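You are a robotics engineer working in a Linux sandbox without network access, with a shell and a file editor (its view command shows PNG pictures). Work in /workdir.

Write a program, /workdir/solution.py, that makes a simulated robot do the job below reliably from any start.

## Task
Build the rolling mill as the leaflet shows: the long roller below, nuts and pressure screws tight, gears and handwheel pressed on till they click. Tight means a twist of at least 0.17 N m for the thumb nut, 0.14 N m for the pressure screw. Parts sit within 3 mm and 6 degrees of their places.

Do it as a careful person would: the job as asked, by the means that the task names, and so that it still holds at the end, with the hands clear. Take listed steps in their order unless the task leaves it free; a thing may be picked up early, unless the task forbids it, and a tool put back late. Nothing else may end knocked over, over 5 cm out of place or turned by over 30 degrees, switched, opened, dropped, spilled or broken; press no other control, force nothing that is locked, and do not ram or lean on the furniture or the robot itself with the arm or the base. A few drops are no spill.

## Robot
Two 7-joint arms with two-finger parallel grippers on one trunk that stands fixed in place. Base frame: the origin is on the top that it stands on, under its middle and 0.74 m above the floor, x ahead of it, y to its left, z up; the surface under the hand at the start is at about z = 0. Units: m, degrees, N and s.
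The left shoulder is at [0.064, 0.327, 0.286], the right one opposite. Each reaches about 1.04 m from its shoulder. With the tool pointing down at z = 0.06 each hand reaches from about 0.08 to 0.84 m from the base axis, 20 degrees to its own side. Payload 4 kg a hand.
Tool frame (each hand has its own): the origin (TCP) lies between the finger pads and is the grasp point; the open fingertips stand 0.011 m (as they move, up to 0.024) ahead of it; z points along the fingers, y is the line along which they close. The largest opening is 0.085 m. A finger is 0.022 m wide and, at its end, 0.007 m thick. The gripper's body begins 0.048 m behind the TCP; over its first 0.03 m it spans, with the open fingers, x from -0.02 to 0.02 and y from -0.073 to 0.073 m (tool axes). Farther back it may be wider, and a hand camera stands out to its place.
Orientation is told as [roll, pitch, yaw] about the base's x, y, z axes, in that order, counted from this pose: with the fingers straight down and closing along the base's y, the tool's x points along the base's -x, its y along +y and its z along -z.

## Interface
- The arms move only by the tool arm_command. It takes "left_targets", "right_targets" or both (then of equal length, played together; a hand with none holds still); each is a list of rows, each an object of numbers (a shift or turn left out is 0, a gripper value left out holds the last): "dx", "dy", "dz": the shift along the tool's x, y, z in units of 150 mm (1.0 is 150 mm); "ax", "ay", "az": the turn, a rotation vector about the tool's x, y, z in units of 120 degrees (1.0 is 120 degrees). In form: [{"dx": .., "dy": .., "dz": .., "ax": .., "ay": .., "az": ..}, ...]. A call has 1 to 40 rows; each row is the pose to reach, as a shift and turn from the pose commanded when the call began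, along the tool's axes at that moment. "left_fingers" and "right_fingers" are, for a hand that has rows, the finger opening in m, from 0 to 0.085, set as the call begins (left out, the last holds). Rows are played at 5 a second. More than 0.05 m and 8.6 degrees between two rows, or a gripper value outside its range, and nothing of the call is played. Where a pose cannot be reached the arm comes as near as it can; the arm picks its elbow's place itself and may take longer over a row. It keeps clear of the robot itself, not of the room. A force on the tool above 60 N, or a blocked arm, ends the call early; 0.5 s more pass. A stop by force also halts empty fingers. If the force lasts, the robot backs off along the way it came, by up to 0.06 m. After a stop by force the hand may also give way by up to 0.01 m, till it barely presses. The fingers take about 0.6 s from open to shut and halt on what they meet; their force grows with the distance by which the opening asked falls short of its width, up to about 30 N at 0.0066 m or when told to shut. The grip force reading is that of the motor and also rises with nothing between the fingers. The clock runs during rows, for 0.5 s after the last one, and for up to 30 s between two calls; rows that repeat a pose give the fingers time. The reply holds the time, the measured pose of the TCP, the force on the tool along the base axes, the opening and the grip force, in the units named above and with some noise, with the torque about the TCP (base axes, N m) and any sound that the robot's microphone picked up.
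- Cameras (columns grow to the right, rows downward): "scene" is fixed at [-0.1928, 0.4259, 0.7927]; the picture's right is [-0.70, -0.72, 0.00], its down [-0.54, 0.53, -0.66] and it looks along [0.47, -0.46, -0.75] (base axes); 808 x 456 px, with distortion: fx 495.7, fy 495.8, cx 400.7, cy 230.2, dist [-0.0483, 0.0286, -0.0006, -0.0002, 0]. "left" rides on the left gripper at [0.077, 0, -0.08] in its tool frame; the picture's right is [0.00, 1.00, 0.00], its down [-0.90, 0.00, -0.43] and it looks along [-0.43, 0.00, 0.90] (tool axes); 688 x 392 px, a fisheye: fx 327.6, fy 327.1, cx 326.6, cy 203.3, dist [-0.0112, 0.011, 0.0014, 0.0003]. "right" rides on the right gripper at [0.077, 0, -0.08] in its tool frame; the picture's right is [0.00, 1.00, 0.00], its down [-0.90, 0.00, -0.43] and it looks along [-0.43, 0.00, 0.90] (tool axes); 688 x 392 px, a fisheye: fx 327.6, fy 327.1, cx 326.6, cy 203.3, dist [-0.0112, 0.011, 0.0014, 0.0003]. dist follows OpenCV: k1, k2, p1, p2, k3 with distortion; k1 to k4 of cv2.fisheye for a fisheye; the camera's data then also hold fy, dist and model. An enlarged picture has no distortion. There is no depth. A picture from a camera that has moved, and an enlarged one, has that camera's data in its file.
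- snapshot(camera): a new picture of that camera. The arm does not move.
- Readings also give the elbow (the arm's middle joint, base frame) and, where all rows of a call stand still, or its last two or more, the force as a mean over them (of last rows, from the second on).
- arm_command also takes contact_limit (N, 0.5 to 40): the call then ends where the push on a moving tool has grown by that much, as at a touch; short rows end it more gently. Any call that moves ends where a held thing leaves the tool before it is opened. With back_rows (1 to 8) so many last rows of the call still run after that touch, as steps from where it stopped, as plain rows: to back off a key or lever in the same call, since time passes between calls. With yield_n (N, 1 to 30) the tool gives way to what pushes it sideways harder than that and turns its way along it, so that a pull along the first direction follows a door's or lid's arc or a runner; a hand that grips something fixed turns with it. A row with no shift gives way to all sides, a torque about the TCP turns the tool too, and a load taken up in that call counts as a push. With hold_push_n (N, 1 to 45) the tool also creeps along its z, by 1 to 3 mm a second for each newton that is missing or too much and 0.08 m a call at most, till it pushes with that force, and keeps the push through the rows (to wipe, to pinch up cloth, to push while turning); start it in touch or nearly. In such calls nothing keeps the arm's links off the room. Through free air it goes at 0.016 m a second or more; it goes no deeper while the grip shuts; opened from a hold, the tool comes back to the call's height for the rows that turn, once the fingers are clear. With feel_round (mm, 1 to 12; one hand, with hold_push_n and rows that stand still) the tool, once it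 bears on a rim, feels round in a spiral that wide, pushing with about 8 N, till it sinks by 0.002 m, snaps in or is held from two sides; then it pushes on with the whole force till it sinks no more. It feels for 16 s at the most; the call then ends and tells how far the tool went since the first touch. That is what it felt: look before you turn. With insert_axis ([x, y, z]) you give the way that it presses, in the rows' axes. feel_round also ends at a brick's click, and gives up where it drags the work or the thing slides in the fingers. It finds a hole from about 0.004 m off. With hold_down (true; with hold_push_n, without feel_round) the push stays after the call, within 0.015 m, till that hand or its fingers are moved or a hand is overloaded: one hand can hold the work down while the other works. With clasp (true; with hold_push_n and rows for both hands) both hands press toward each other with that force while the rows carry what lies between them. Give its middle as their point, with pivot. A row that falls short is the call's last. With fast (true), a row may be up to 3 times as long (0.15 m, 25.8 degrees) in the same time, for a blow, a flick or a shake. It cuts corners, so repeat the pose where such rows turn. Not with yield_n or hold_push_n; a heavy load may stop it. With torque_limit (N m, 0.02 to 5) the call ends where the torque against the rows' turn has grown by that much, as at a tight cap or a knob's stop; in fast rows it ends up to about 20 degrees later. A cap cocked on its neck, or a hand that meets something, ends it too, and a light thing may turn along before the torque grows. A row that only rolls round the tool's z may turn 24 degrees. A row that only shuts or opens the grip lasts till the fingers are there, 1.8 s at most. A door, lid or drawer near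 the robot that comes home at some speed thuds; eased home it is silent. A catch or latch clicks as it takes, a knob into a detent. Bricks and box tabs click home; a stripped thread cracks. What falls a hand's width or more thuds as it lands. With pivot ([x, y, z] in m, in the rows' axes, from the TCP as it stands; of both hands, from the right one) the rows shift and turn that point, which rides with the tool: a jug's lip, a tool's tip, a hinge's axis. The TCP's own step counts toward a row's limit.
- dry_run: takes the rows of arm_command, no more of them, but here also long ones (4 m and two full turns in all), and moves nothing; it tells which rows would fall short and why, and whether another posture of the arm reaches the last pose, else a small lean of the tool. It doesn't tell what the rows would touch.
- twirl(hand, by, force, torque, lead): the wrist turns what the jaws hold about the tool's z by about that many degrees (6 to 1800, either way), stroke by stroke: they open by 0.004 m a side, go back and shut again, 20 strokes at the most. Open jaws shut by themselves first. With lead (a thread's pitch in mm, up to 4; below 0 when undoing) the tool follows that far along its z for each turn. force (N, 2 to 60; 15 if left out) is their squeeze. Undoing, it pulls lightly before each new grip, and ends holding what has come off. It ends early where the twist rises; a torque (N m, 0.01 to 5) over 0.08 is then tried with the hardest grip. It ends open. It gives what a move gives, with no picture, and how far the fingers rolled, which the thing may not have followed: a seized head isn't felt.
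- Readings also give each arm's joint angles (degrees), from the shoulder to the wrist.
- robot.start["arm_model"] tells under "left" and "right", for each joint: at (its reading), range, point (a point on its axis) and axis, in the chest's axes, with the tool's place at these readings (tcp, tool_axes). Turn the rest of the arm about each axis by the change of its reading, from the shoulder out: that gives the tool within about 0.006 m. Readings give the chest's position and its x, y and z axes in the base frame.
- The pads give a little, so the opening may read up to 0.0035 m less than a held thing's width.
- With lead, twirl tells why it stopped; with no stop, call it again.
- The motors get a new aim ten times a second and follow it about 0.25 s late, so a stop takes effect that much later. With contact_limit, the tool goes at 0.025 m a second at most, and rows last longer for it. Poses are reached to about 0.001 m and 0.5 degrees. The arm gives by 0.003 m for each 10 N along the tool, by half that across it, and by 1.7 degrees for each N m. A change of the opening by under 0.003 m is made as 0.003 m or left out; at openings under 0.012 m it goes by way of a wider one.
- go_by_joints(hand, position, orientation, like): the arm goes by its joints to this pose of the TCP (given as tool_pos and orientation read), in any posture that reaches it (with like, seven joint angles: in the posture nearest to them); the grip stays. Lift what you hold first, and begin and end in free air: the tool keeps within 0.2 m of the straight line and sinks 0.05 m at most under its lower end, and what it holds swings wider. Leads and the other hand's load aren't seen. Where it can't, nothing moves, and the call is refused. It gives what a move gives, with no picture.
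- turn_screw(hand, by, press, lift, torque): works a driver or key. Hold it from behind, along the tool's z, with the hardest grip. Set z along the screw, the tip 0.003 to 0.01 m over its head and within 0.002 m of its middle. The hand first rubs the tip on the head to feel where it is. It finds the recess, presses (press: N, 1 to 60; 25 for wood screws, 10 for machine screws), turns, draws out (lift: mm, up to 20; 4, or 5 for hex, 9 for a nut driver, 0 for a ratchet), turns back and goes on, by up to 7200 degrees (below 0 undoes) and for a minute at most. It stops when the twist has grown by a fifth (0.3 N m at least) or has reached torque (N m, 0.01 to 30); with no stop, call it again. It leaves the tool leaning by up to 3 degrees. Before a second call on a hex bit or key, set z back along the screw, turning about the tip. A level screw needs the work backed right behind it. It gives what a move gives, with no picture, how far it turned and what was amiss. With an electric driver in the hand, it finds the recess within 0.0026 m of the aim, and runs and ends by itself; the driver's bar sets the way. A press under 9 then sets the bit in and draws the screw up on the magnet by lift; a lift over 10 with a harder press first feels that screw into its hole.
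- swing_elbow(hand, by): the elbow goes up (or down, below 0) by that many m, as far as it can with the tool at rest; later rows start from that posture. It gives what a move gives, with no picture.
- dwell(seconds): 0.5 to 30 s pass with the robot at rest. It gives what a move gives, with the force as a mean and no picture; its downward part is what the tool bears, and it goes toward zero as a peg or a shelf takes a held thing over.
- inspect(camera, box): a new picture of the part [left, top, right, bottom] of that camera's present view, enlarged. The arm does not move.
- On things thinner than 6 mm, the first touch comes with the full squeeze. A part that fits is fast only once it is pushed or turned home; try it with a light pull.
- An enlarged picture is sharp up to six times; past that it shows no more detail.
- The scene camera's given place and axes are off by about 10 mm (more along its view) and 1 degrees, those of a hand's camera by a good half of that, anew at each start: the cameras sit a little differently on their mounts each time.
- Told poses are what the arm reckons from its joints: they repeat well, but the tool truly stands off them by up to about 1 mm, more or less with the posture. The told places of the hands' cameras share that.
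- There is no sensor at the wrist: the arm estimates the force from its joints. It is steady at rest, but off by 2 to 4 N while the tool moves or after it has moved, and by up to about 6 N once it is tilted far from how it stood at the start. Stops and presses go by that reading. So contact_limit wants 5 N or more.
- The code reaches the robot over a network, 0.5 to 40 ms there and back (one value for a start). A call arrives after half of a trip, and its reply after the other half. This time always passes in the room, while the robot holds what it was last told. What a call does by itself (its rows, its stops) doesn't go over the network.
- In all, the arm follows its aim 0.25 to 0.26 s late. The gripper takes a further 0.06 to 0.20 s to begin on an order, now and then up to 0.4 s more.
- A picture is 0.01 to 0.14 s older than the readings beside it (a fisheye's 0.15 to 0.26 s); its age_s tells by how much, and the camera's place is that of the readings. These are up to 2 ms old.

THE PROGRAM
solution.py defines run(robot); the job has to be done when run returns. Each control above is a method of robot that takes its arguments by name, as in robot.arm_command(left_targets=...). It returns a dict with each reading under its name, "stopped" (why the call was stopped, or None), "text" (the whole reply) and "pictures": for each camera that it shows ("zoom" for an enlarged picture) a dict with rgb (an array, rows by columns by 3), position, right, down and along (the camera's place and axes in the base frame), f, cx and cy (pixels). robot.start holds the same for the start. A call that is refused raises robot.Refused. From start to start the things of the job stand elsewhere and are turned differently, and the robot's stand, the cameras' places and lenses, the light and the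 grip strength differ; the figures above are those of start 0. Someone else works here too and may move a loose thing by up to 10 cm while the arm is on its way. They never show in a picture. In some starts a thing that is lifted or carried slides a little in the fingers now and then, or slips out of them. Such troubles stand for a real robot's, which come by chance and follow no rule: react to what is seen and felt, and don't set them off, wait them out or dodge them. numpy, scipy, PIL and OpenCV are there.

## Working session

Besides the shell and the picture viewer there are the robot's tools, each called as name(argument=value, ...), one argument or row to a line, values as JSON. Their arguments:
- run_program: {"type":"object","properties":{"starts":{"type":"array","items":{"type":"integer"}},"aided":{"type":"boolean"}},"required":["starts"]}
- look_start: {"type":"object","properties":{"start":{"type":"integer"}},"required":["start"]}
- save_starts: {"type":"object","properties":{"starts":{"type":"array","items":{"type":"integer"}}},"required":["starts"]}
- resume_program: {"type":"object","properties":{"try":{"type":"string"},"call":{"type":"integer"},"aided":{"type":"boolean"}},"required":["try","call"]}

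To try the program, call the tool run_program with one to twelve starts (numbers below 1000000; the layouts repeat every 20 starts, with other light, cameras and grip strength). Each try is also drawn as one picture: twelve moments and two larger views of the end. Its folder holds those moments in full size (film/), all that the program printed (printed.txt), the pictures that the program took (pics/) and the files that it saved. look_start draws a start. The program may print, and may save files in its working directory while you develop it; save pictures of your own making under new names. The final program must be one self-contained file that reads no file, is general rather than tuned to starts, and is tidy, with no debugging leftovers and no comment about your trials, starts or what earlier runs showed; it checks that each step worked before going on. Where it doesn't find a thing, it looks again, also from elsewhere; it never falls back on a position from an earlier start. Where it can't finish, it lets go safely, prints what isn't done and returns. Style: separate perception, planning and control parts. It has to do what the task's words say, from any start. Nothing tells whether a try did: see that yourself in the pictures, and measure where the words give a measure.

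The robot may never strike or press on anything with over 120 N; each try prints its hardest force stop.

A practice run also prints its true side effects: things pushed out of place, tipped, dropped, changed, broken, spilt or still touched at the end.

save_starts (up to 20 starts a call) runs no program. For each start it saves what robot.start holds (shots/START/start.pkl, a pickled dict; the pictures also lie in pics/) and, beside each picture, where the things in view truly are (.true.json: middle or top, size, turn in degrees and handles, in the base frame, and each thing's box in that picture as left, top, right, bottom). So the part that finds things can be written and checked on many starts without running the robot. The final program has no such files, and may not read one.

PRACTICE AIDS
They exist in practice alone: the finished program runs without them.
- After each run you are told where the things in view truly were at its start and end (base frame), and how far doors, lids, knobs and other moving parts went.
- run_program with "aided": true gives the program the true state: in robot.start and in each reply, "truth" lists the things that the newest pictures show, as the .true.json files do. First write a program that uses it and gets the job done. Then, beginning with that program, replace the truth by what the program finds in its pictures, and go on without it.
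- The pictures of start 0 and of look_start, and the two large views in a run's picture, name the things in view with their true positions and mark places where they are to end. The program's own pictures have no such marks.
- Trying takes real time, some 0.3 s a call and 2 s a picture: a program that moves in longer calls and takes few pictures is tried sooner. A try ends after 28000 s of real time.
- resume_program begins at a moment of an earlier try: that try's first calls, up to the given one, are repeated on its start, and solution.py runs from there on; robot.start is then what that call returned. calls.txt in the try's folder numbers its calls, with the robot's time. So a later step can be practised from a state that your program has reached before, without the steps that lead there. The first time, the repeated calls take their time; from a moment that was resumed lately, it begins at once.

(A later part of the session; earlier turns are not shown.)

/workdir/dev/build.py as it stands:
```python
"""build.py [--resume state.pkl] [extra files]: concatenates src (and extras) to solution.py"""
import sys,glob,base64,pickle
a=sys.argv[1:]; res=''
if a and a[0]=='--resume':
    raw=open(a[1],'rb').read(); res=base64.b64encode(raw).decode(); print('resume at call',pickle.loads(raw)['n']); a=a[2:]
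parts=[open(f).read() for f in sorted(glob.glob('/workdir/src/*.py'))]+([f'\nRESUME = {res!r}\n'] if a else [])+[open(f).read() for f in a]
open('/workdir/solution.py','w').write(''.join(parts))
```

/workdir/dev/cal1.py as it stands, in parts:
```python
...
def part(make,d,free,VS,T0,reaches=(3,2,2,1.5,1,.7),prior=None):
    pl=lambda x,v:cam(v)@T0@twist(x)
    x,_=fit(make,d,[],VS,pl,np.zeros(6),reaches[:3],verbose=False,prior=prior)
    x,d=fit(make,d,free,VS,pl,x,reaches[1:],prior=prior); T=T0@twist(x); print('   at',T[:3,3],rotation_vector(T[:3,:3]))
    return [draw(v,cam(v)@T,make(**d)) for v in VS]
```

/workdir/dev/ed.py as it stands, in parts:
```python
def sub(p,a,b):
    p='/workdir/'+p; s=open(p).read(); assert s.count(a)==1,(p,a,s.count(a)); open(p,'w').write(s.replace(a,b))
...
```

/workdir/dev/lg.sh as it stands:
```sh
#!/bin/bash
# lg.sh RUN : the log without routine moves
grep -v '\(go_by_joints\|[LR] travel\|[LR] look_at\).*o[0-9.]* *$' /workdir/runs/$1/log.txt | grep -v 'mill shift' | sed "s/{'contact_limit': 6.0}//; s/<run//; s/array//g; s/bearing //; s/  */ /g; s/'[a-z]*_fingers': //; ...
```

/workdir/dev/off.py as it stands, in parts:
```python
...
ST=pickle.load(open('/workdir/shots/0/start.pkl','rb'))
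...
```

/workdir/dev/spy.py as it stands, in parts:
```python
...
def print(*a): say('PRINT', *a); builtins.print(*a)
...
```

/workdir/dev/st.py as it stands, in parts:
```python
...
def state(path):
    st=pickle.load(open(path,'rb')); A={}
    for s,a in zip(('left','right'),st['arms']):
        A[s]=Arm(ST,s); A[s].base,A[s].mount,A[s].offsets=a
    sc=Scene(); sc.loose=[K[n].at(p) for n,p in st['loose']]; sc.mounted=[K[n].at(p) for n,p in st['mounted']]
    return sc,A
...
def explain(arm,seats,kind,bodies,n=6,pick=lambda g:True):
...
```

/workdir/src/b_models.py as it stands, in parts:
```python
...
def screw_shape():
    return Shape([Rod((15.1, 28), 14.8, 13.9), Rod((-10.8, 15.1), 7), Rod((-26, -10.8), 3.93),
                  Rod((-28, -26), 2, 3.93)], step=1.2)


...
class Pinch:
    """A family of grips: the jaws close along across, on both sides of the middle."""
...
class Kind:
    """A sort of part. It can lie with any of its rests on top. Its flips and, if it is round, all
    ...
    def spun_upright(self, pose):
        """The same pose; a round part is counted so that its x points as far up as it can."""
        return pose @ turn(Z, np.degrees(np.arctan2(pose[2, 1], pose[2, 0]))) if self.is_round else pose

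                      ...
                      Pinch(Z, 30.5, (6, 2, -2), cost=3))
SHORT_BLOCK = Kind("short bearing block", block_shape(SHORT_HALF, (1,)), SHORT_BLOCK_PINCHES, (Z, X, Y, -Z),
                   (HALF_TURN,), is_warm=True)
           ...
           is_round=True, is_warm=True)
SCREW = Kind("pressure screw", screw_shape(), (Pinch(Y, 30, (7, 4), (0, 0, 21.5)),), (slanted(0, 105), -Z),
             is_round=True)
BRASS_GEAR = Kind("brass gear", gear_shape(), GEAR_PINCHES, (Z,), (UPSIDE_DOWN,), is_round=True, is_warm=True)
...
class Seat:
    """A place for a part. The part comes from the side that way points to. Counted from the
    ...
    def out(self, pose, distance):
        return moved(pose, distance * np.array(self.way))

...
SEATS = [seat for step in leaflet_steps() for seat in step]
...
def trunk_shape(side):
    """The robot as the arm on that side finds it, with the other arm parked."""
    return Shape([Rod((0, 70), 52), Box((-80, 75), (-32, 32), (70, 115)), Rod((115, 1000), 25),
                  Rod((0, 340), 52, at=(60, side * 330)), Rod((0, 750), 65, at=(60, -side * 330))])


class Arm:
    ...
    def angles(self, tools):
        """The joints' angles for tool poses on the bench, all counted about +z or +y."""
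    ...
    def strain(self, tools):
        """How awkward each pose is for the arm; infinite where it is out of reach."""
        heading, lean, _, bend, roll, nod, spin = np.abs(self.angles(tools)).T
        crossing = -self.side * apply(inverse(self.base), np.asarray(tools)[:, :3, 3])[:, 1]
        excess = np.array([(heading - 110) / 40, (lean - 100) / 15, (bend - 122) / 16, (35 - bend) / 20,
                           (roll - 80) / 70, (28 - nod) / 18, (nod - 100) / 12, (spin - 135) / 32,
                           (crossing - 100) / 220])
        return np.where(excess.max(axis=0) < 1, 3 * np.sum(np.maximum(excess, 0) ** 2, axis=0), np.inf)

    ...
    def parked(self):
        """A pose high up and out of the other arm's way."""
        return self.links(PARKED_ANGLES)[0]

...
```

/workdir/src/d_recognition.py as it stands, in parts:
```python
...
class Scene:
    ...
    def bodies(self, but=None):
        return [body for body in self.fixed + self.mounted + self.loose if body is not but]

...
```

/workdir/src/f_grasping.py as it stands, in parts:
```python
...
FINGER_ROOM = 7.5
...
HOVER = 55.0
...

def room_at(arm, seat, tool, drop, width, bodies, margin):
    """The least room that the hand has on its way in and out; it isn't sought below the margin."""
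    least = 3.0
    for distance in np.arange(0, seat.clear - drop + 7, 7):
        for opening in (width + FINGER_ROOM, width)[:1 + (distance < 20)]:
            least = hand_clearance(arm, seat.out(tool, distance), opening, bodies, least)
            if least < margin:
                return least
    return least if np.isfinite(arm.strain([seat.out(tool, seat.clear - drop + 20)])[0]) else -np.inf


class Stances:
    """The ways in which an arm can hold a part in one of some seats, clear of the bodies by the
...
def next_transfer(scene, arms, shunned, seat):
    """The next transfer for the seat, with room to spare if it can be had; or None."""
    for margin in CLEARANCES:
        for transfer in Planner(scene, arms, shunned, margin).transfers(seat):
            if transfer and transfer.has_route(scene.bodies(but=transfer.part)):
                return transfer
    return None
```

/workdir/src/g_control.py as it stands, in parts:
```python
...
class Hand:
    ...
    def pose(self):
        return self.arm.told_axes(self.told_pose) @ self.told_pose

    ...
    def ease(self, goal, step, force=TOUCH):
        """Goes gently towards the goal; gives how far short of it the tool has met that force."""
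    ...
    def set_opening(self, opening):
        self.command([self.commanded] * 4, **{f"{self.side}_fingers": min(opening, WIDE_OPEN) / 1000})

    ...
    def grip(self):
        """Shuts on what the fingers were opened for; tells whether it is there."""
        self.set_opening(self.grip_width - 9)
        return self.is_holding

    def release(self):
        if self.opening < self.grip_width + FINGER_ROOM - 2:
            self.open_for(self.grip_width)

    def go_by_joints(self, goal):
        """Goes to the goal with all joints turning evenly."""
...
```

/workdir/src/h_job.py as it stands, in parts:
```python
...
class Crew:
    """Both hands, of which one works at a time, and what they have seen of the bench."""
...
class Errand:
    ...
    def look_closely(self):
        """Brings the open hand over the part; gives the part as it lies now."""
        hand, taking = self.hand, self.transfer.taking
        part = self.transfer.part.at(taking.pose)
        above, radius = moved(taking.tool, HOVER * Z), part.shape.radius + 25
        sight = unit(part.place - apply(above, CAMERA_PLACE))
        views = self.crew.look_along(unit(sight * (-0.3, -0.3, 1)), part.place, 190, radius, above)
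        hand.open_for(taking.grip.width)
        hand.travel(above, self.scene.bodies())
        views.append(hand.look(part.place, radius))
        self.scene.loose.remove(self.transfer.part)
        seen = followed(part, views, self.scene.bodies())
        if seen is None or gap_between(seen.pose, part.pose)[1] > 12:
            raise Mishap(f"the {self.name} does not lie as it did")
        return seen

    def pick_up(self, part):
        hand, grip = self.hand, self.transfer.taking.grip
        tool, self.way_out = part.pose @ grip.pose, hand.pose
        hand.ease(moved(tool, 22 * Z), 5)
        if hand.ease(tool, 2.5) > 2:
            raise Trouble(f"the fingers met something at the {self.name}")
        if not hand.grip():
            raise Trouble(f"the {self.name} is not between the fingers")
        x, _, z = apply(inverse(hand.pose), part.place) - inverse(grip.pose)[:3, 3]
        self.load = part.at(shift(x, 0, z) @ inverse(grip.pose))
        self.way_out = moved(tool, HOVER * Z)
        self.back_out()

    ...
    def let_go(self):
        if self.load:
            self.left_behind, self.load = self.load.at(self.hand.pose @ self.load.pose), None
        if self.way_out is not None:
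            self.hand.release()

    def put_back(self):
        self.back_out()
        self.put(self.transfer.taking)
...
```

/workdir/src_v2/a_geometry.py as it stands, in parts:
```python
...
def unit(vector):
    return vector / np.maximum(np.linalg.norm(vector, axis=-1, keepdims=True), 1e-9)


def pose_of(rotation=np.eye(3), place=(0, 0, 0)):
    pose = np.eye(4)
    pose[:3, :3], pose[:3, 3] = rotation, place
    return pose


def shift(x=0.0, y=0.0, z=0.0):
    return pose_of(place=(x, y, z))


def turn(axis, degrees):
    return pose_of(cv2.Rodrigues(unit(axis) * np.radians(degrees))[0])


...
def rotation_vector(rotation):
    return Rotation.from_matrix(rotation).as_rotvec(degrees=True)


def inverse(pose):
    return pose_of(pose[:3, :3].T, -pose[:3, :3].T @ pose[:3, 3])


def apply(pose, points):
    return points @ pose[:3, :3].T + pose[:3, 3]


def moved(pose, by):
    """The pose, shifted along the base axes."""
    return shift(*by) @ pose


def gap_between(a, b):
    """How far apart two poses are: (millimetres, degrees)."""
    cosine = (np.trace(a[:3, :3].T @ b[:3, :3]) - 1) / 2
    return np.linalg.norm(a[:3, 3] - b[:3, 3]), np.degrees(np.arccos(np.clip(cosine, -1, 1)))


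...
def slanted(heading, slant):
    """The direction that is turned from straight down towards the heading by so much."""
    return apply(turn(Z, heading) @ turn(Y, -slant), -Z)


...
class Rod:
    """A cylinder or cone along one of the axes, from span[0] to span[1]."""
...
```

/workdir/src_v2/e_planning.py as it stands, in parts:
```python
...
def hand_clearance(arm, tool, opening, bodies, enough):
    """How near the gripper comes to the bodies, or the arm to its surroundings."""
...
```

View /tmp/a.png

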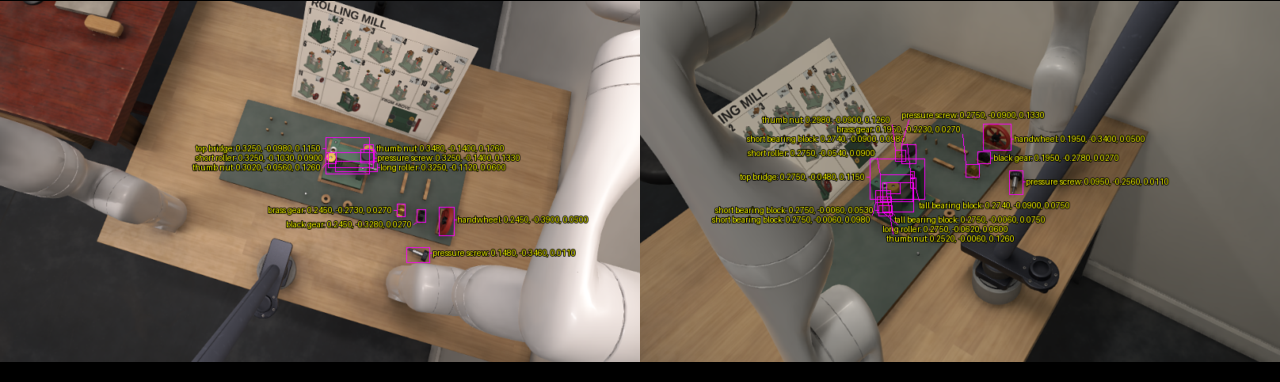

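```bash
cd /workdir/dev; cat > w7.py <<'E'
from st import *
for run in ('026_start5','026_start9'):
    sc,A=state(f'../runs/{run}/state12.pkl'); part=[b for b in sc.loose if b.kind is SCREW][0]
    print(run,part.place,'axis',part.pose[:3,2],'base',apply(inverse(A['left'].base),part.place))
    for s,arm in A.items():
        lying = Seat("old place", part.kind, part.kind.spun_upright(part.pose), HOVER, 10)
        S=Stances(arm,[lying],sc.bodies(but=part),0.8); print(s,'finite',np.isfinite(S.costs).sum())
        explain(arm,[lying],SCREW,sc.bodies(but=part),8)
        if s=='right':
            t=S.tools.reshape(-1,4,4); t=t[t[:,2,2]<-0.5]; a=arm.angles(t); print(a[np.argsort(a[:,3])[:5]].round())
print(ST['arm_model']['left']['range'], ST['arm_model']['right']['range'], A['left'].shoulder, A['left'].upper, A['left'].fore, A['left'].last)
E
OMP_NUM_THREADS=1 python w7.py; ./lg.sh 026_start9 200 | grep 'PLAN\|PRINT\|found' | sed -n '1p;11,22p' | cut -c1-200
```

```text
026_start5 [-176.41 -248.56   10.34] axis [-0.16 -0.95  0.26] base [ 147.93 -345.42   10.61]
left finite 0
right finite 8
  c4.4 z [ 0.14  0.85 -0.5 ] y [-0.99  0.17  0.  ] grip [-5.56  0.   40.32] (np.float64(0.0), (37.5, [('f', 'trunk', 9.2), ('k', 'trunk', 11.3), ('r', [0.0, 0.0, 0.0], -19.9)]))
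  c4.4 z [ 0.14  0.85 -0.5 ] y [-0.99  0.17  0.  ] grip [-5.56  0.   40.32] (np.float64(0.0), (37.5, [('f', 'trunk', 9.2), ('k', 'trunk', 11.3), ('r', [0.0, 0.0, 0.0], -19.9)]))
  c4.5 z [ 0.14  0.85 -0.5 ] y [-0.99  0.17  0.  ] grip [-5.56  0.   37.32] (np.float64(0.0), (37.5, [('f', 'trunk', 8.3), ('k', 'trunk', 9.3), ('r', [0.0, 0.0, 0.0], -18.6)]))
  c4.5 z [ 0.14  0.85 -0.5 ] y [-0.99  0.17  0.  ] grip [-5.56  0.   37.32] (np.float64(0.0), (37.5, [('f', 'trunk', 8.3), ('k', 'trunk', 9.3), ('r', [0.0, 0.0, 0.0], -18.6)]))
  c6.0 z [-0.14 -0.85 -0.5 ] y [ 0.99 -0.17 -0.  ] grip [15.2   0.    4.35] (np.float64(0.0), (37.5, [('f', 'trunk', 5.5), ('k', 'trunk', -22.1), ('r', [0.0, 0.0, 0.0], 1.8), ('r', [0.0, 0.0, 0.0], -19.9)]))
  c6.0 z [-0.14 -0.85 -0.5 ] y [ 0.99 -0.17  0.  ] grip [15.2   0.    4.35] (np.float64(0.0), (37.5, [('f', 'trunk', 5.5), ('k', 'trunk', -22.1), ('r', [0.0, 0.0, 0.0], 1.8), ('r', [0.0, 0.0, 0.0], -19.9)]))
  c6.1 z [-0.14 -0.85 -0.5 ] y [ 0.99 -0.17  0.  ] grip [15.2   0.    1.35] (np.float64(0.0), (37.5, [('f', 'trunk', 5.5), ('k', 'trunk', -23.4), ('r', [0.0, 0.0, 0.0], 2.2), ('r', [0.0, 0.0, 0.0], -18.6)]))
  c6.1 z [-0.14 -0.85 -0.5 ] y [ 0.99 -0.17 -0.  ] grip [15.2   0.    1.35] (np.float64(0.0), (37.5, [('f', 'trunk', 5.5), ('k', 'trunk', -23.4), ('r', [0.0, 0.0, 0.0], 2.2), ('r', [0.0, 0.0, 0.0], -18.6)]))
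[[-20.  58.   0. 119.  -1.  60.  98.]
 [-20.  58.   0. 119.  -1.  60. -82.]
 [-20.  58.   0. 119.  -1.  60. -82.]
 [-20.  58.   0. 119.  -1.  60.  98.]
 [-20.  59.   0. 120.  -1.  59. -82.]]
026_start9 [-179.28 -207.71   10.34] axis [ 0.33 -0.91  0.26] base [  94.46 -255.65   11.39]
left finite 72
  c1.9 z [-0. -0. -1.] y [-0.94 -0.34  0.  ] grip [-20.77   0.    25.12] (np.float64(0.0), (37.5, [('f', 'trunk', -25.1), ('k', 'trunk', -46.7), ('r', 'trunk', -53.1)]))
  c1.9 z [-0. -0. -1.] y [-0.94 -0.34  0.  ] grip [-20.77   0.    25.12] (np.float64(0.0), (37.5, [('f', 'trunk', -25.1), ('k', 'trunk', -46.7), ('r', 'trunk', -53.1)]))
  c1.9 z [-0. -0. -1.] y [-0.94 -0.34  0.  ] grip [-20.77   0.    22.12] (np.float64(0.0), (37.5, [('f', 'trunk', -25.1), ('k', 'trunk', -46.7), ('r', 'trunk', -53.1)]))
  c1.9 z [-0. -0. -1.] y [-0.94 -0.34  0.  ] grip [-20.77   0.    22.12] (np.float64(0.0), (37.5, [('f', 'trunk', -25.1), ('k', 'trunk', -46.7), ('r', 'trunk', -53.1)]))
  c2.1 z [ 0.09 -0.24 -0.97] y [-0.94 -0.34  0.  ] grip [-21.5    0.    19.55] (np.float64(0.0), (37.5, [('f', 'trunk', -23.6), ('k', 'trunk', -31.9), ('r', 'trunk', -53.4)]))
  c2.1 z [ 0.09 -0.24 -0.97] y [-0.94 -0.34  0.  ] grip [-21.5    0.    19.55] (np.float64(0.0), (37.5, [('f', 'trunk', -23.6), ('k', 'trunk', -31.9), ('r', 'trunk', -53.4)]))
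  c2.1 z [ 0.09 -0.24 -0.97] y [-0.94 -0.34  0.  ] grip [-21.5    0.    16.55] (np.float64(0.0), (37.5, [('f', 'trunk', -23.7), ('k', 'trunk', -32.7), ('r', 'trunk', -53.3)]))
  c2.1 z [ 0.09 -0.24 -0.97] y [-0.94 -0.34  0.  ] grip [-21.5    0.    16.55] (np.float64(0.0), (37.5, [('f', 'trunk', -23.7), ('k', 'trunk', -32.7), ('r', 'trunk', -53.3)]))
right finite 4
  c4.2 z [ 0.29 -0.81 -0.5 ] y [0.94 0.34 0.  ] grip [15.2   0.    4.35] (np.float64(0.0), (37.5, [('f', 'trunk', -8.3), ('k', 'trunk', 11.5), ('r', 'trunk', -24.0), ('r', [0.0, 0.0, 0.0], -19.9)]))
  c4.2 z [ 0.29 -0.81 -0.5 ] y [ 0.94  0.34 -0.  ] grip [15.2   0.    4.35] (np.float64(0.0), (37.5, [('f', 'trunk', -8.3), ('k', 'trunk', 11.5), ('r', 'trunk', -24.0), ('r', [0.0, 0.0, 0.0], -19.9)]))
  c4.3 z [ 0.29 -0.81 -0.5 ] y [0.94 0.34 0.  ] grip [15.2   0.    1.35] (np.float64(0.0), (37.5, [('f', 'trunk', -10.0), ('k', 'trunk', 9.0), ('r', 'trunk', -23.7), ('r', [0.0, 0.0, 0.0], -18.6)]))
  c4.3 z [ 0.29 -0.81 -0.5 ] y [ 0.94  0.34 -0.  ] grip [15.2   0.    1.35] (np.float64(0.0), (37.5, [('f', 'trunk', -10.0), ('k', 'trunk', 9.0), ('r', 'trunk', -23.7), ('r', [0.0, 0.0, 0.0], -18.6)]))
[[ 19.  59.   0. 126.   8.  53.  98.]
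 [ 19.  59.   0. 126.   8.  53. -82.]
 [ 19.  59.   0. 126.   8.  53.  98.]
 [ 19.  59.   0. 126.   8.  53. -82.]
 [ 19.  59.   0. 126.   8.  53. -82.]]
[[-175.0, 175.0], [-126.0, 126.0], [-175.0, 175.0], [2.0, 145.0], [-175.0, 175.0], [-117.0, 117.0], [-175.0, 175.0]] [[-175.0, 175.0], [-126.0, 126.0], [-175.0, 175.0], [2.0, 145.0], [-175.0, 175.0], [-117.0, 117.0], [-175.0, 175.0]] [ 60.  329.9 285.9] 420.8210272632498 314.3416330369213 309.5000920845432
found 48s 16 views; of {'short block': 4, 'tall bearing block': 2, 'thumb nut': 2, 'pressure screw': 2} [('tall be', [-41.0, 99.0, 27.0], 1, 0.77), ('tall be', [-204.0, 127.0, 15.0], 1, 0.72), ('short
PLAN top bridge 1s -> top bridge c2.2 w29 lean 14/14 drop 0.5 from [ -2. -200. 19.] grip [-1.29 0. 23.43]
PLAN thumb nut 1s -> thumb nut c0.8 w24 lean 0/0 drop 0 from [ -79. -103. 12.] grip [-0. 0. 29.96]
PLAN thumb nut 4s -> free place c4.9 w24 lean 30/29 drop 1 from [-165. -194. 0.] grip [11. 0. 28.62]
PLAN thumb nut 1s -> thumb nut c0.8 w24 lean 0/0 drop 0 from [-180. -101. 0.] grip [-0. 0. 29.96]
PLAN pressure screw 1s -> cup c2.9 w30 lean 30/30 drop 1 from [-153. -152. 17.] grip [10.75 0. 35.17]
PRINT Trouble: the pressure screw does not lie as it did.
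found 1s 2 views; of {'pressure screw': 1} [('pressur', [-179.0, -208.0, 11.0], 75, 0.74)]
PLAN pressure screw 1s -> free place c3.9 w30 lean 21/14 drop 1 from [-110. 72. 22.] grip [21.5 0. 19.55]
found 2s 3 views; of {'pressure screw': 1} [('pressur', [-62.0, 164.0, 22.0], 75, 0.6)]
PLAN pressure screw 2s -> cup c3.8 w30 lean 29/44 drop 1 from [-62. 164. 22.] grip [15.2 0. 31.76]
PLAN pressure screw 1s -> pressure screw c0.3 w30 lean 0/0 drop 0 from [-108. 28. 40.] grip [-0. 0. 38.05]
PLAN pressure screw 1s None
```

```bash
cd /workdir/dev; cat > x6.py <<'E'

def run(robot):
    crew = Crew(robot)
    for hand in (crew.right, crew.left): hand.go_by_joints(hand.arm.parked())
    def dry(hand, poses):
        steps = [inverse(hand.commanded) @ pose for pose in poses]
        numbers = [np.r_[step[:3, 3] / 150, rotation_vector(step[:3, :3]) / 120].tolist() for step in steps]
        rows = [dict(zip(("dx", "dy", "dz", "ax", "ay", "az"), row)) for row in numbers]
        try: t = robot.dry_run(**{f"{hand.side}_targets": rows})["text"]
        except robot.Refused as e: t = 'REF ' + str(e)
        return ' '.join(l for l in t.split('\n') if not l.startswith(('time_s', 'left_', 'right_', 'chest')))[:330]
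    B = np.array([60, -330, 0.])
    def tool(r, az, lean, z, spin):
        return shift(*B + z * Z) @ turn(Z, az) @ shift(r, 0, 0) @ turn(Y, lean) @ turn(Z, spin) @ STRAIGHT_DOWN
    for hand, cases in ((crew.left, [(0, 30, 90), (0, 15, 90), (50, 30, 180), (50, 15, 180), (50, 0, 180), (50, 0, 90)]), (crew.right, [(0, 30, 90), (0, 45, 90), (50, 30, 180), (50, 45, 180), (50, 45, 90)])):
        hand.set_opening(38)
        for az, lean, spin in cases:
            opts = [spin, spin - 180] if spin == 90 else [spin]
            spin = min(opts, key=lambda s: abs(hand.arm.angles([tool(150, az, lean, 150, s)])[0][6]))
            start = tool(230, az, lean, 170, spin)
            hand.go_by_joints(moved(start, 200 * Z)); hand.go_by_joints(start)
            rs = np.arange(200, 39, -10)
            poses = [tool(r, az, lean, 100, spin) for r in rs]
            print(hand.side, az, lean, spin, 'at', gap_between(hand.pose, start)[0].round(), 'bend', hand.arm.angles(poses)[[8, 10, 12, 14], 3].round())
            print('   ', dry(hand, poses))
            hand.go_by_joints(moved(start, 200 * Z))
        hand.go_by_joints(hand.arm.parked())
E
cd ..; python dev/build.py dev/x6.py
```

```text
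(no output)
```

run_program(
  starts=[5],
)

```text
start 5: the program ran to its end; ended at 158 s after 62 calls; force stops 0; side effects: none; picture: runs/027_start5/film.png
truly, at the start (base frame, m): short bearing block middle [0.117, 0.042, 0.007], turned -109.0 degrees; tall bearing block middle [0.231, 0.006, 0.027], turned -93.0 degrees; short bearing block middle [0.23, 0.172, 0.019], turned -90.0 degrees; short bearing block middle [0.372, 0.223, 0.019], turned 83.0 degrees; tall bearing block middle [0.428, 0.206, 0.027], turned 17.0 degrees; short bearing block middle [0.292, 0.172, 0.019], turned -90.0 degrees; long roller middle [0.38, 0.108, 0.027], turned 180.0 degrees; short roller middle [0.4, -0.304, 0.027], turned 180.0 degrees; top bridge middle [0.323, -0.298, 0.027], turned -90.0 degrees; brass gear middle [0.245, -0.274, 0.027], turned 180.0 degrees; black gear middle [0.245, -0.329, 0.027], turned 180.0 degrees; handwheel middle [0.245, -0.39, 0.05], turned -180.0 degrees; thumb nut middle [0.169, -0.059, 0.008], turned 53.0 degrees; pressure screw middle [0.148, -0.346, 0.011], turned 81.0 degrees; thumb nut middle [0.166, -0.256, 0.008], turned -74.0 degrees; pressure screw middle [0.195, -0.116, 0.02], turned -165.0 degrees
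truly, at the end (base frame, m): short bearing block middle [0.117, 0.042, 0.007], turned -109.0 degrees; tall bearing block middle [0.231, 0.006, 0.027], turned -93.0 degrees; short bearing block middle [0.23, 0.172, 0.019], turned -90.0 degrees; short bearing block middle [0.372, 0.223, 0.019], turned 83.0 degrees; tall bearing block middle [0.428, 0.206, 0.027], turned 17.0 degrees; short bearing block middle [0.292, 0.172, 0.019], turned -90.0 degrees; long roller middle [0.38, 0.108, 0.027], turned 180.0 degrees; short roller middle [0.4, -0.304, 0.027], turned 180.0 degrees; top bridge middle [0.323, -0.298, 0.027], turned -90.0 degrees; brass gear middle [0.245, -0.274, 0.027], turned 180.0 degrees; black gear middle [0.245, -0.329, 0.027], turned 180.0 degrees; handwheel middle [0.245, -0.39, 0.05], turned -180.0 degrees; thumb nut middle [0.169, -0.059, 0.008], turned 53.0 degrees; pressure screw middle [0.148, -0.346, 0.011], turned 81.0 degrees; thumb nut middle [0.166, -0.256, 0.008], turned -74.0 degrees; pressure screw middle [0.195, -0.116, 0.02], turned -165.0 degrees
, 12, 13, 14, 15, 16, 17 (row 1: joint 4 at its end (1 is at the shoulder); short by 0.066 m and 0.0 degrees; no clear posture reaches the last pose from here)
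left 0 15 90 at 17.0 bend [37. 39. 42. 43.]
    left hand would fall short: row 11, 12, 13, 14, 15, 16, 17 (row 11: the arm would meet the robot's body; short by 0.005 m and 0.0 degrees; no clear posture reaches the last pose from here)
left 50 30 180 at 1.0 bend [98. 96. 93. 91.]
    left hand would fall short: row 14, 15, 16, 17 (row 14: the arm would meet the robot's body; short by 0.004 m and 0.0 degrees; no clear posture reaches the last pose from here)
left 50 15 180 at 1.0 bend [88. 85. 82. 79.]
    left hand would fall short: row 13, 14, 15, 16, 17 (row 13: the arm would meet the robot's body; short by 0.005 m and 0.0 degrees; no clear posture reaches the last pose from here)
left 50 0 180 at 0.0 bend [75. 72. 68. 64.]
    left hand would fall short: row 11, 12, 13, 14, 15, 16, 17 (row 11: the arm would meet the other arm; short by 0.011 m and 0.0 degrees; no clear posture reaches the last pose from here)
left 50 0 90 at 1.0 bend [75. 72. 68. 64.]
    left hand would fall short: row 10, 11, 12, 13, 14, 15, 16, 17 (row 10: the arm would meet the robot's body; short by 0.012 m and 0.0 degrees; no clear posture reaches the last pose from here)
right 0 30 -90 at 0.0 bend [137. 141. 144. 147.]
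    right hand would fall short: row 12, 13, 14, 15, 16, 17 (row 12: the arm would meet the robot's body; short by 0.005 m and 0.0 degrees; no clear posture reaches the last pose from here)
right 0 45 -90 at 0.0 bend [127. 131. 135. 138.]
    right hand would fall short: row 13, 14, 15, 16, 17 (row 13: the arm would meet the robot's body; short by 0.013 m and 0.0 degrees; no clear posture reaches the last pose from here)
right 50 30 180 at 0.0 bend [137. 141. 144. 147.]
    right hand would fall short: row 14, 15, 16, 17 (row 14: the arm would meet the robot's body; short by 0.005 m and 0.0 degrees; no clear posture reaches the last pose from here)
right 50 45 180 at 1.0 bend [127. 131. 135. 138.]
    right hand would fall short: row 14, 15, 16, 17 (row 14: the arm would meet the robot's body; short by 0.007 m and 0.0 degrees; no clear posture reaches the last pose from here)
right 50 45 -90 at 0.0 bend [127. 131. 135. 138.]
    right hand would fall short: row 13, 14, 15, 16, 17 (row 13: the arm would meet the robot's body; short by 0.01 m and 0.0 degrees; no clear posture reaches the last pose from here)
```

```bash
cd /workdir/dev; python - <<'E'
from ed import *
M='src/b_models.py'; D='src/d_recognition.py'; F='src/f_grasping.py'; G='src/g_control.py'; H='src/h_job.py'
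sub(M,"Rod((0, 340), 52, at=(60, side * 330)), Rod((0, 750), 65, at=(60, -side * 330))])",
"""Rod((0, 200), 47, at=(60, side * 330)), Rod((200, 340), 52, at=(60, side * 330)),
                  Rod((0, 200), 47, at=(60, -side * 330)), Rod((200, 750), 62, at=(60, -side * 330))])""")
sub(M,'''        excess = np.array([(heading - 110) / 40, (lean - 100) / 15, (bend - 122) / 16, (35 - bend) / 20,
                           (roll - 80) / 70, (28 - nod) / 18, (nod - 100) / 12, (spin - 135) / 32,
                           (crossing - 100) / 220])''','''        excess = np.array([(heading - 110) / 40, (lean - 100) / 15, (bend - 122) / 21, (35 - bend) / 20,
                           (roll - 80) / 70, (28 - nod) / 18, (nod - 100) / 12, (spin - 135) / 32,
                           (crossing - 50) / 420])''')
sub(M,'''SCREW = Kind("pressure screw", screw_shape(), (Pinch(Y, 30, (7, 4), (0, 0, 21.5)),), (slanted(0, 105), -Z),
             is_round=True)''','''SCREW = Kind("pressure screw", screw_shape(), SCREW_PINCHES, (slanted(0, 105), -Z), is_round=True)''')
sub(M,'''SHORT_BLOCK = Kind(''','''SCREW_PINCHES = (Pinch(Y, 30, (7, 4), (0, 0, 21.5)), Pinch(Y, 14, (4, 2), (0, 0, -5), (-7, 0, 7), cost=6))
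SHORT_BLOCK = Kind(''')
sub(F,'''def room_at(arm, seat, tool, drop, width, bodies, margin):
    """The least room that the hand has on its way in and out; it isn't sought below the margin."""
    least = 3.0
    for distance in np.arange(0, seat.clear - drop + 7, 7):
        for opening in (width + FINGER_ROOM, width)[:1 + (distance < 20)]:
            least = hand_clearance(arm, seat.out(tool, distance), opening, bodies, least)
            if least < margin:
                return least
    return least if np.isfinite(arm.strain([seat.out(tool, seat.clear - drop + 20)])[0]) else -np.inf
''','''def drawn_off(tool, step):
    """The tool, shifted as nearly by the step as it can be without its open fingers brushing
    what is between them."""
    return moved(tool, np.linalg.norm(step) * unit(step - (step @ tool[:3, 1]) * tool[:3, 1]))


def room_at(arm, seat, tool, drop, width, bodies, margin):
    """The least room that the hand has on its way in and out, empty and loaded; it isn't sought
    below the margin."""
    least = 3.0
    for distance in np.arange(0, seat.clear - drop + 7, 7):
        empty, loaded = drawn_off(tool, distance * np.array(seat.way)), seat.out(tool, distance)
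        alike = distance > 20 and gap_between(empty, loaded)[0] < 1
        for pose, opening in [(empty, width + FINGER_ROOM), (loaded, width)][:2 - alike]:
            least = hand_clearance(arm, pose, opening, bodies, least)
            if least < margin:
                return least
    return least if np.isfinite(arm.strain([empty, seat.out(loaded, 15)])).all() else -np.inf
''')
sub(H,"above, radius = moved(taking.tool, HOVER * Z)","above, radius = drawn_off(taking.tool, HOVER * Z)")
sub(H,"hand.ease(moved(tool, 22 * Z), 5)","hand.ease(drawn_off(tool, 22 * Z), 5)")
sub(H,'''        if self.way_out is not None:
            self.hand.release()
''','''        if self.way_out is not None:
            self.hand.release()
            place = drawn_off(self.hand.pose, (self.way_out - self.hand.pose)[:3, 3])[:3, 3]
            self.way_out = pose_of(self.way_out[:3, :3], place)
''')
E
cat > w8.py <<'E'
from st import *
for run,n in (('026_start5',12),('026_start9',12),('026_start7',4)):
    sc,A=state(f'../runs/{run}/state{n:02d}.pkl'); t=time.process_time()
    tr=next_transfer(sc,{a:0 for a in A.values()},[],SEATS[n])
    print(run,'%.0fs'%(time.process_time()-t),tr and (tr.arm.side,tr.putting.seat.name,round(tr.cost,1),tr.taking.grip.width,tr.taking.tool[:3,2],tr.taking.tool[:3,1],tr.arm.angles([tr.taking.tool]).round()))
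E
OMP_NUM_THREADS=1 python w8.py; cat t7.py
```

```text
026_start5 5s None
026_start9 4s (np.float64(1.0), 'free place', np.float64(14.5), 14, array([-0.16, -0.32, -0.93]), array([ 0.93,  0.26, -0.25]), array([[ -80.,   46.,    0.,   99.,  -36.,   21., -155.]]))
026_start7 4s (np.float64(1.0), 'free place', np.float64(10.8), 33.6, array([-0.11,  0.64, -0.76]), array([-0.57, -0.66, -0.48]), array([[-55.,  44.,   0., 141.,  28.,  36., -51.]]))
from st import *
import os; LOUD=os.environ.get('LOUD')
def plan_all(sc,A):
    cur=A['right']; out=[]
    for step in STEPS:
        for seat in step:
            if any(b.kind is seat.kind and np.linalg.norm(b.place - seat.pose[:3, 3]) < 6 for b in sc.mounted): continue
            for i in range(6):
                t0=time.time(); tr=next_transfer(sc,{a:0 if a is cur else 0.5 for a in A.values()},[],seat)
                if tr is None: out.append(f'NONE {seat.name}'); break
                cur=tr.arm; sc.loose.remove(tr.part); b=tr.part.at(tr.putting.pose)
                out.append('%s%s %s c%.0f w%d l%d/%d d%g %.0fs'%(seat.name[:5],'>%s %s'%(tr.part.kind.name[:5],tr.putting.seat.name[:4]) if tr.putting.seat is not seat else '','L' if cur is A['left'] else 'R',tr.cost,tr.taking.grip.width,angle_between(tr.taking.tool[:3,2],-Z),angle_between(tr.putting.tool[:3,2],-Z),tr.putting.drop,time.time()-t0))
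                if LOUD: print(out[-1],flush=True)
                if tr.putting.seat is seat: sc.mounted.append(b); break
                sc.loose.append(b)
    return ' | '.join(out)
for s in sys.argv[1:]:
    if s.endswith('pkl'): sc,A=state(s)
    else:
        V,A=load(f'014_start{s}'); sc=Scene(); sc.add([K[n].at(p) for n,p in pickle.load(open(f'/tmp/loose{s}.pkl','rb'))])
    print(s,plan_all(sc,A),flush=True)
```

```bash
cd /workdir/dev; sed -i "s/for run in ('026_start5','026_start9')/for run in ('026_start5',)/; s/,8)$/,14)/" w7.py; OMP_NUM_THREADS=1 python w7.py | cut -c1-200 | head -34
```

```text
026_start5 [-176.41 -248.56   10.34] axis [-0.16 -0.95  0.26] base [ 147.93 -345.42   10.61]
left finite 136
  c1.4 z [ 0.  0. -1.] y [-0.99  0.17  0.  ] grip [11.83  0.   19.04] (np.float64(0.0), (21.5, [('k', 'trunk', -22.6), ('r', 'trunk', -11.8)]))
  c1.4 z [ 0.  0. -1.] y [-0.99  0.17  0.  ] grip [11.83  0.   19.04] (np.float64(0.0), (21.5, [('k', 'trunk', -22.6), ('r', 'trunk', -11.8)]))
  c1.4 z [ 0.  0. -1.] y [-0.99  0.17  0.  ] grip [11.83  0.   21.04] (np.float64(0.0), (21.5, [('k', 'trunk', -22.6), ('r', 'trunk', -11.8)]))
  c1.4 z [ 0.  0. -1.] y [-0.99  0.17  0.  ] grip [11.83  0.   21.04] (np.float64(0.0), (21.5, [('k', 'trunk', -22.6), ('r', 'trunk', -11.8)]))
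  c1.4 z [ 0.  0. -1.] y [-0.99  0.17  0.  ] grip [ 4.83  0.   19.04] (np.float64(0.0), (21.5, [('k', 'trunk', -22.7), ('r', 'trunk', -12.5)]))
  c1.4 z [ 0.  0. -1.] y [-0.99  0.17  0.  ] grip [ 4.83  0.   19.04] (np.float64(0.0), (21.5, [('k', 'trunk', -22.7), ('r', 'trunk', -12.5)]))
  c1.4 z [ 0.  0. -1.] y [-0.99  0.17  0.  ] grip [ 4.83  0.   21.04] (np.float64(0.0), (21.5, [('k', 'trunk', -22.7), ('r', 'trunk', -12.5)]))
  c1.4 z [ 0.  0. -1.] y [-0.99  0.17  0.  ] grip [ 4.83  0.   21.04] (np.float64(0.0), (21.5, [('k', 'trunk', -22.7), ('r', 'trunk', -12.5)]))
  c1.6 z [-0.04 -0.26 -0.97] y [-0.99  0.17  0.  ] grip [12.    0.   22.33] (np.float64(0.0), (21.5, [('k', 'trunk', -21.7), ('r', 'trunk', -14.8)]))
  c1.6 z [-0.04 -0.26 -0.97] y [-0.99  0.17  0.  ] grip [12.    0.   22.33] (np.float64(0.0), (21.5, [('k', 'trunk', -21.7), ('r', 'trunk', -14.8)]))
  c1.6 z [-0.04 -0.26 -0.97] y [-0.99  0.17  0.  ] grip [ 5.    0.   22.33] (np.float64(0.0), (21.5, [('k', 'trunk', -22.7), ('r', 'trunk', -15.7)]))
  c1.6 z [-0.04 -0.26 -0.97] y [-0.99  0.17  0.  ] grip [ 5.    0.   22.33] (np.float64(0.0), (21.5, [('k', 'trunk', -22.7), ('r', 'trunk', -15.7)]))
  c1.6 z [-0.04 -0.26 -0.97] y [-0.99  0.17  0.  ] grip [ 5.    0.   20.33] (np.float64(0.0), (21.5, [('k', 'trunk', -22.7), ('r', 'trunk', -14.1)]))
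  c1.6 z [-0.04 -0.26 -0.97] y [-0.99  0.17  0.  ] grip [ 5.    0.   20.33] (np.float64(0.0), (21.5, [('k', 'trunk', -22.7), ('r', 'trunk', -14.1)]))
right finite 16
  c4.2 z [ 0.14  0.85 -0.5 ] y [-0.99  0.17  0.  ] grip [-5.56  0.   40.32] (np.float64(0.0), (37.5, [('r', [0.0, 0.0, 0.0], -19.9)]))
  c4.2 z [ 0.14  0.85 -0.5 ] y [-0.99  0.17  0.  ] grip [-5.56  0.   40.32] (np.float64(0.0), (37.5, [('r', [0.0, 0.0, 0.0], -19.9)]))
  c4.3 z [ 0.14  0.85 -0.5 ] y [-0.99  0.17  0.  ] grip [-5.56  0.   37.32] (np.float64(0.0), (37.5, [('r', [0.0, 0.0, 0.0], -18.6)]))
  c4.3 z [ 0.14  0.85 -0.5 ] y [-0.99  0.17  0.  ] grip [-5.56  0.   37.32] (np.float64(0.0), (37.5, [('r', [0.0, 0.0, 0.0], -18.6)]))
  c4.4 z [ 0.12  0.7  -0.71] y [-0.99  0.17  0.  ] grip [-10.75   0.    38.17] (np.float64(0.0), (37.5, [('k', 'trunk', 5.6)]))
  c4.4 z [ 0.12  0.7  -0.71] y [-0.99  0.17  0.  ] grip [-10.75   0.    38.17] (np.float64(0.0), (37.5, [('k', 'trunk', 5.6)]))
  c4.5 z [ 0.12  0.7  -0.71] y [-0.99  0.17  0.  ] grip [-10.75   0.    35.17] (np.float64(0.0), (37.5, [('k', 'trunk', 3.7)]))
  c4.5 z [ 0.12  0.7  -0.71] y [-0.99  0.17  0.  ] grip [-10.75   0.    35.17] (np.float64(0.0), (37.5, [('k', 'trunk', 3.7)]))
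  c4.6 z [-0.14 -0.85 -0.5 ] y [ 0.99 -0.17  0.  ] grip [ 3.46  0.   25.87] (np.float64(0.0), (21.5, [('k', 'trunk', -0.0), ('r', [0.0, 0.0, 0.0], -2.3), ('r', [0.0, 0.0, 0.0], -19.3)]))
  c4.6 z [-0.14 -0.85 -0.5 ] y [ 0.99 -0.17 -0.  ] grip [ 3.46  0.   25.87] (np.float64(0.0), (21.5, [('k', 'trunk', -0.0), ('r', [0.0, 0.0, 0.0], -2.3), ('r', [0.0, 0.0, 0.0], -19.3)]))
  c4.6 z [-0.14 -0.85 -0.5 ] y [ 0.99 -0.17  0.  ] grip [ 3.46  0.   23.87] (np.float64(0.0), (21.5, [('k', 'trunk', -1.5), ('r', [0.0, 0.0, 0.0], -2.0), ('r', [0.0, 0.0, 0.0], -19.7)]))
  c4.6 z [-0.14 -0.85 -0.5 ] y [ 0.99 -0.17 -0.  ] grip [ 3.46  0.   23.87] (np.float64(0.0), (21.5, [('k', 'trunk', -1.5), ('r', [0.0, 0.0, 0.0], -2.0), ('r', [0.0, 0.0, 0.0], -19.7)]))
  c5.2 z [-0.14 -0.85 -0.5 ] y [ 0.99 -0.17 -0.  ] grip [15.2   0.    4.35] (np.float64(0.0), (37.5, [('f', 'trunk', 10.5), ('k', 'trunk', -17.1), ('r', [0.0, 0.0, 0.0], 1.8), ('r', [0.0, 0.0, 0.0], -
  c5.2 z [-0.14 -0.85 -0.5 ] y [ 0.99 -0.17  0.  ] grip [15.2   0.    4.35] (np.float64(0.0), (37.5, [('f', 'trunk', 10.5), ('k', 'trunk', -17.1), ('r', [0.0, 0.0, 0.0], 1.8), ('r', [0.0, 0.0, 0.0], -
[[-15.  59.   0. 119.   4.  59.  99.]
 [-15.  59.   0. 119.   4.  59. -81.]
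 [-15.  59.   0. 119.   4.  59.  99.]
```

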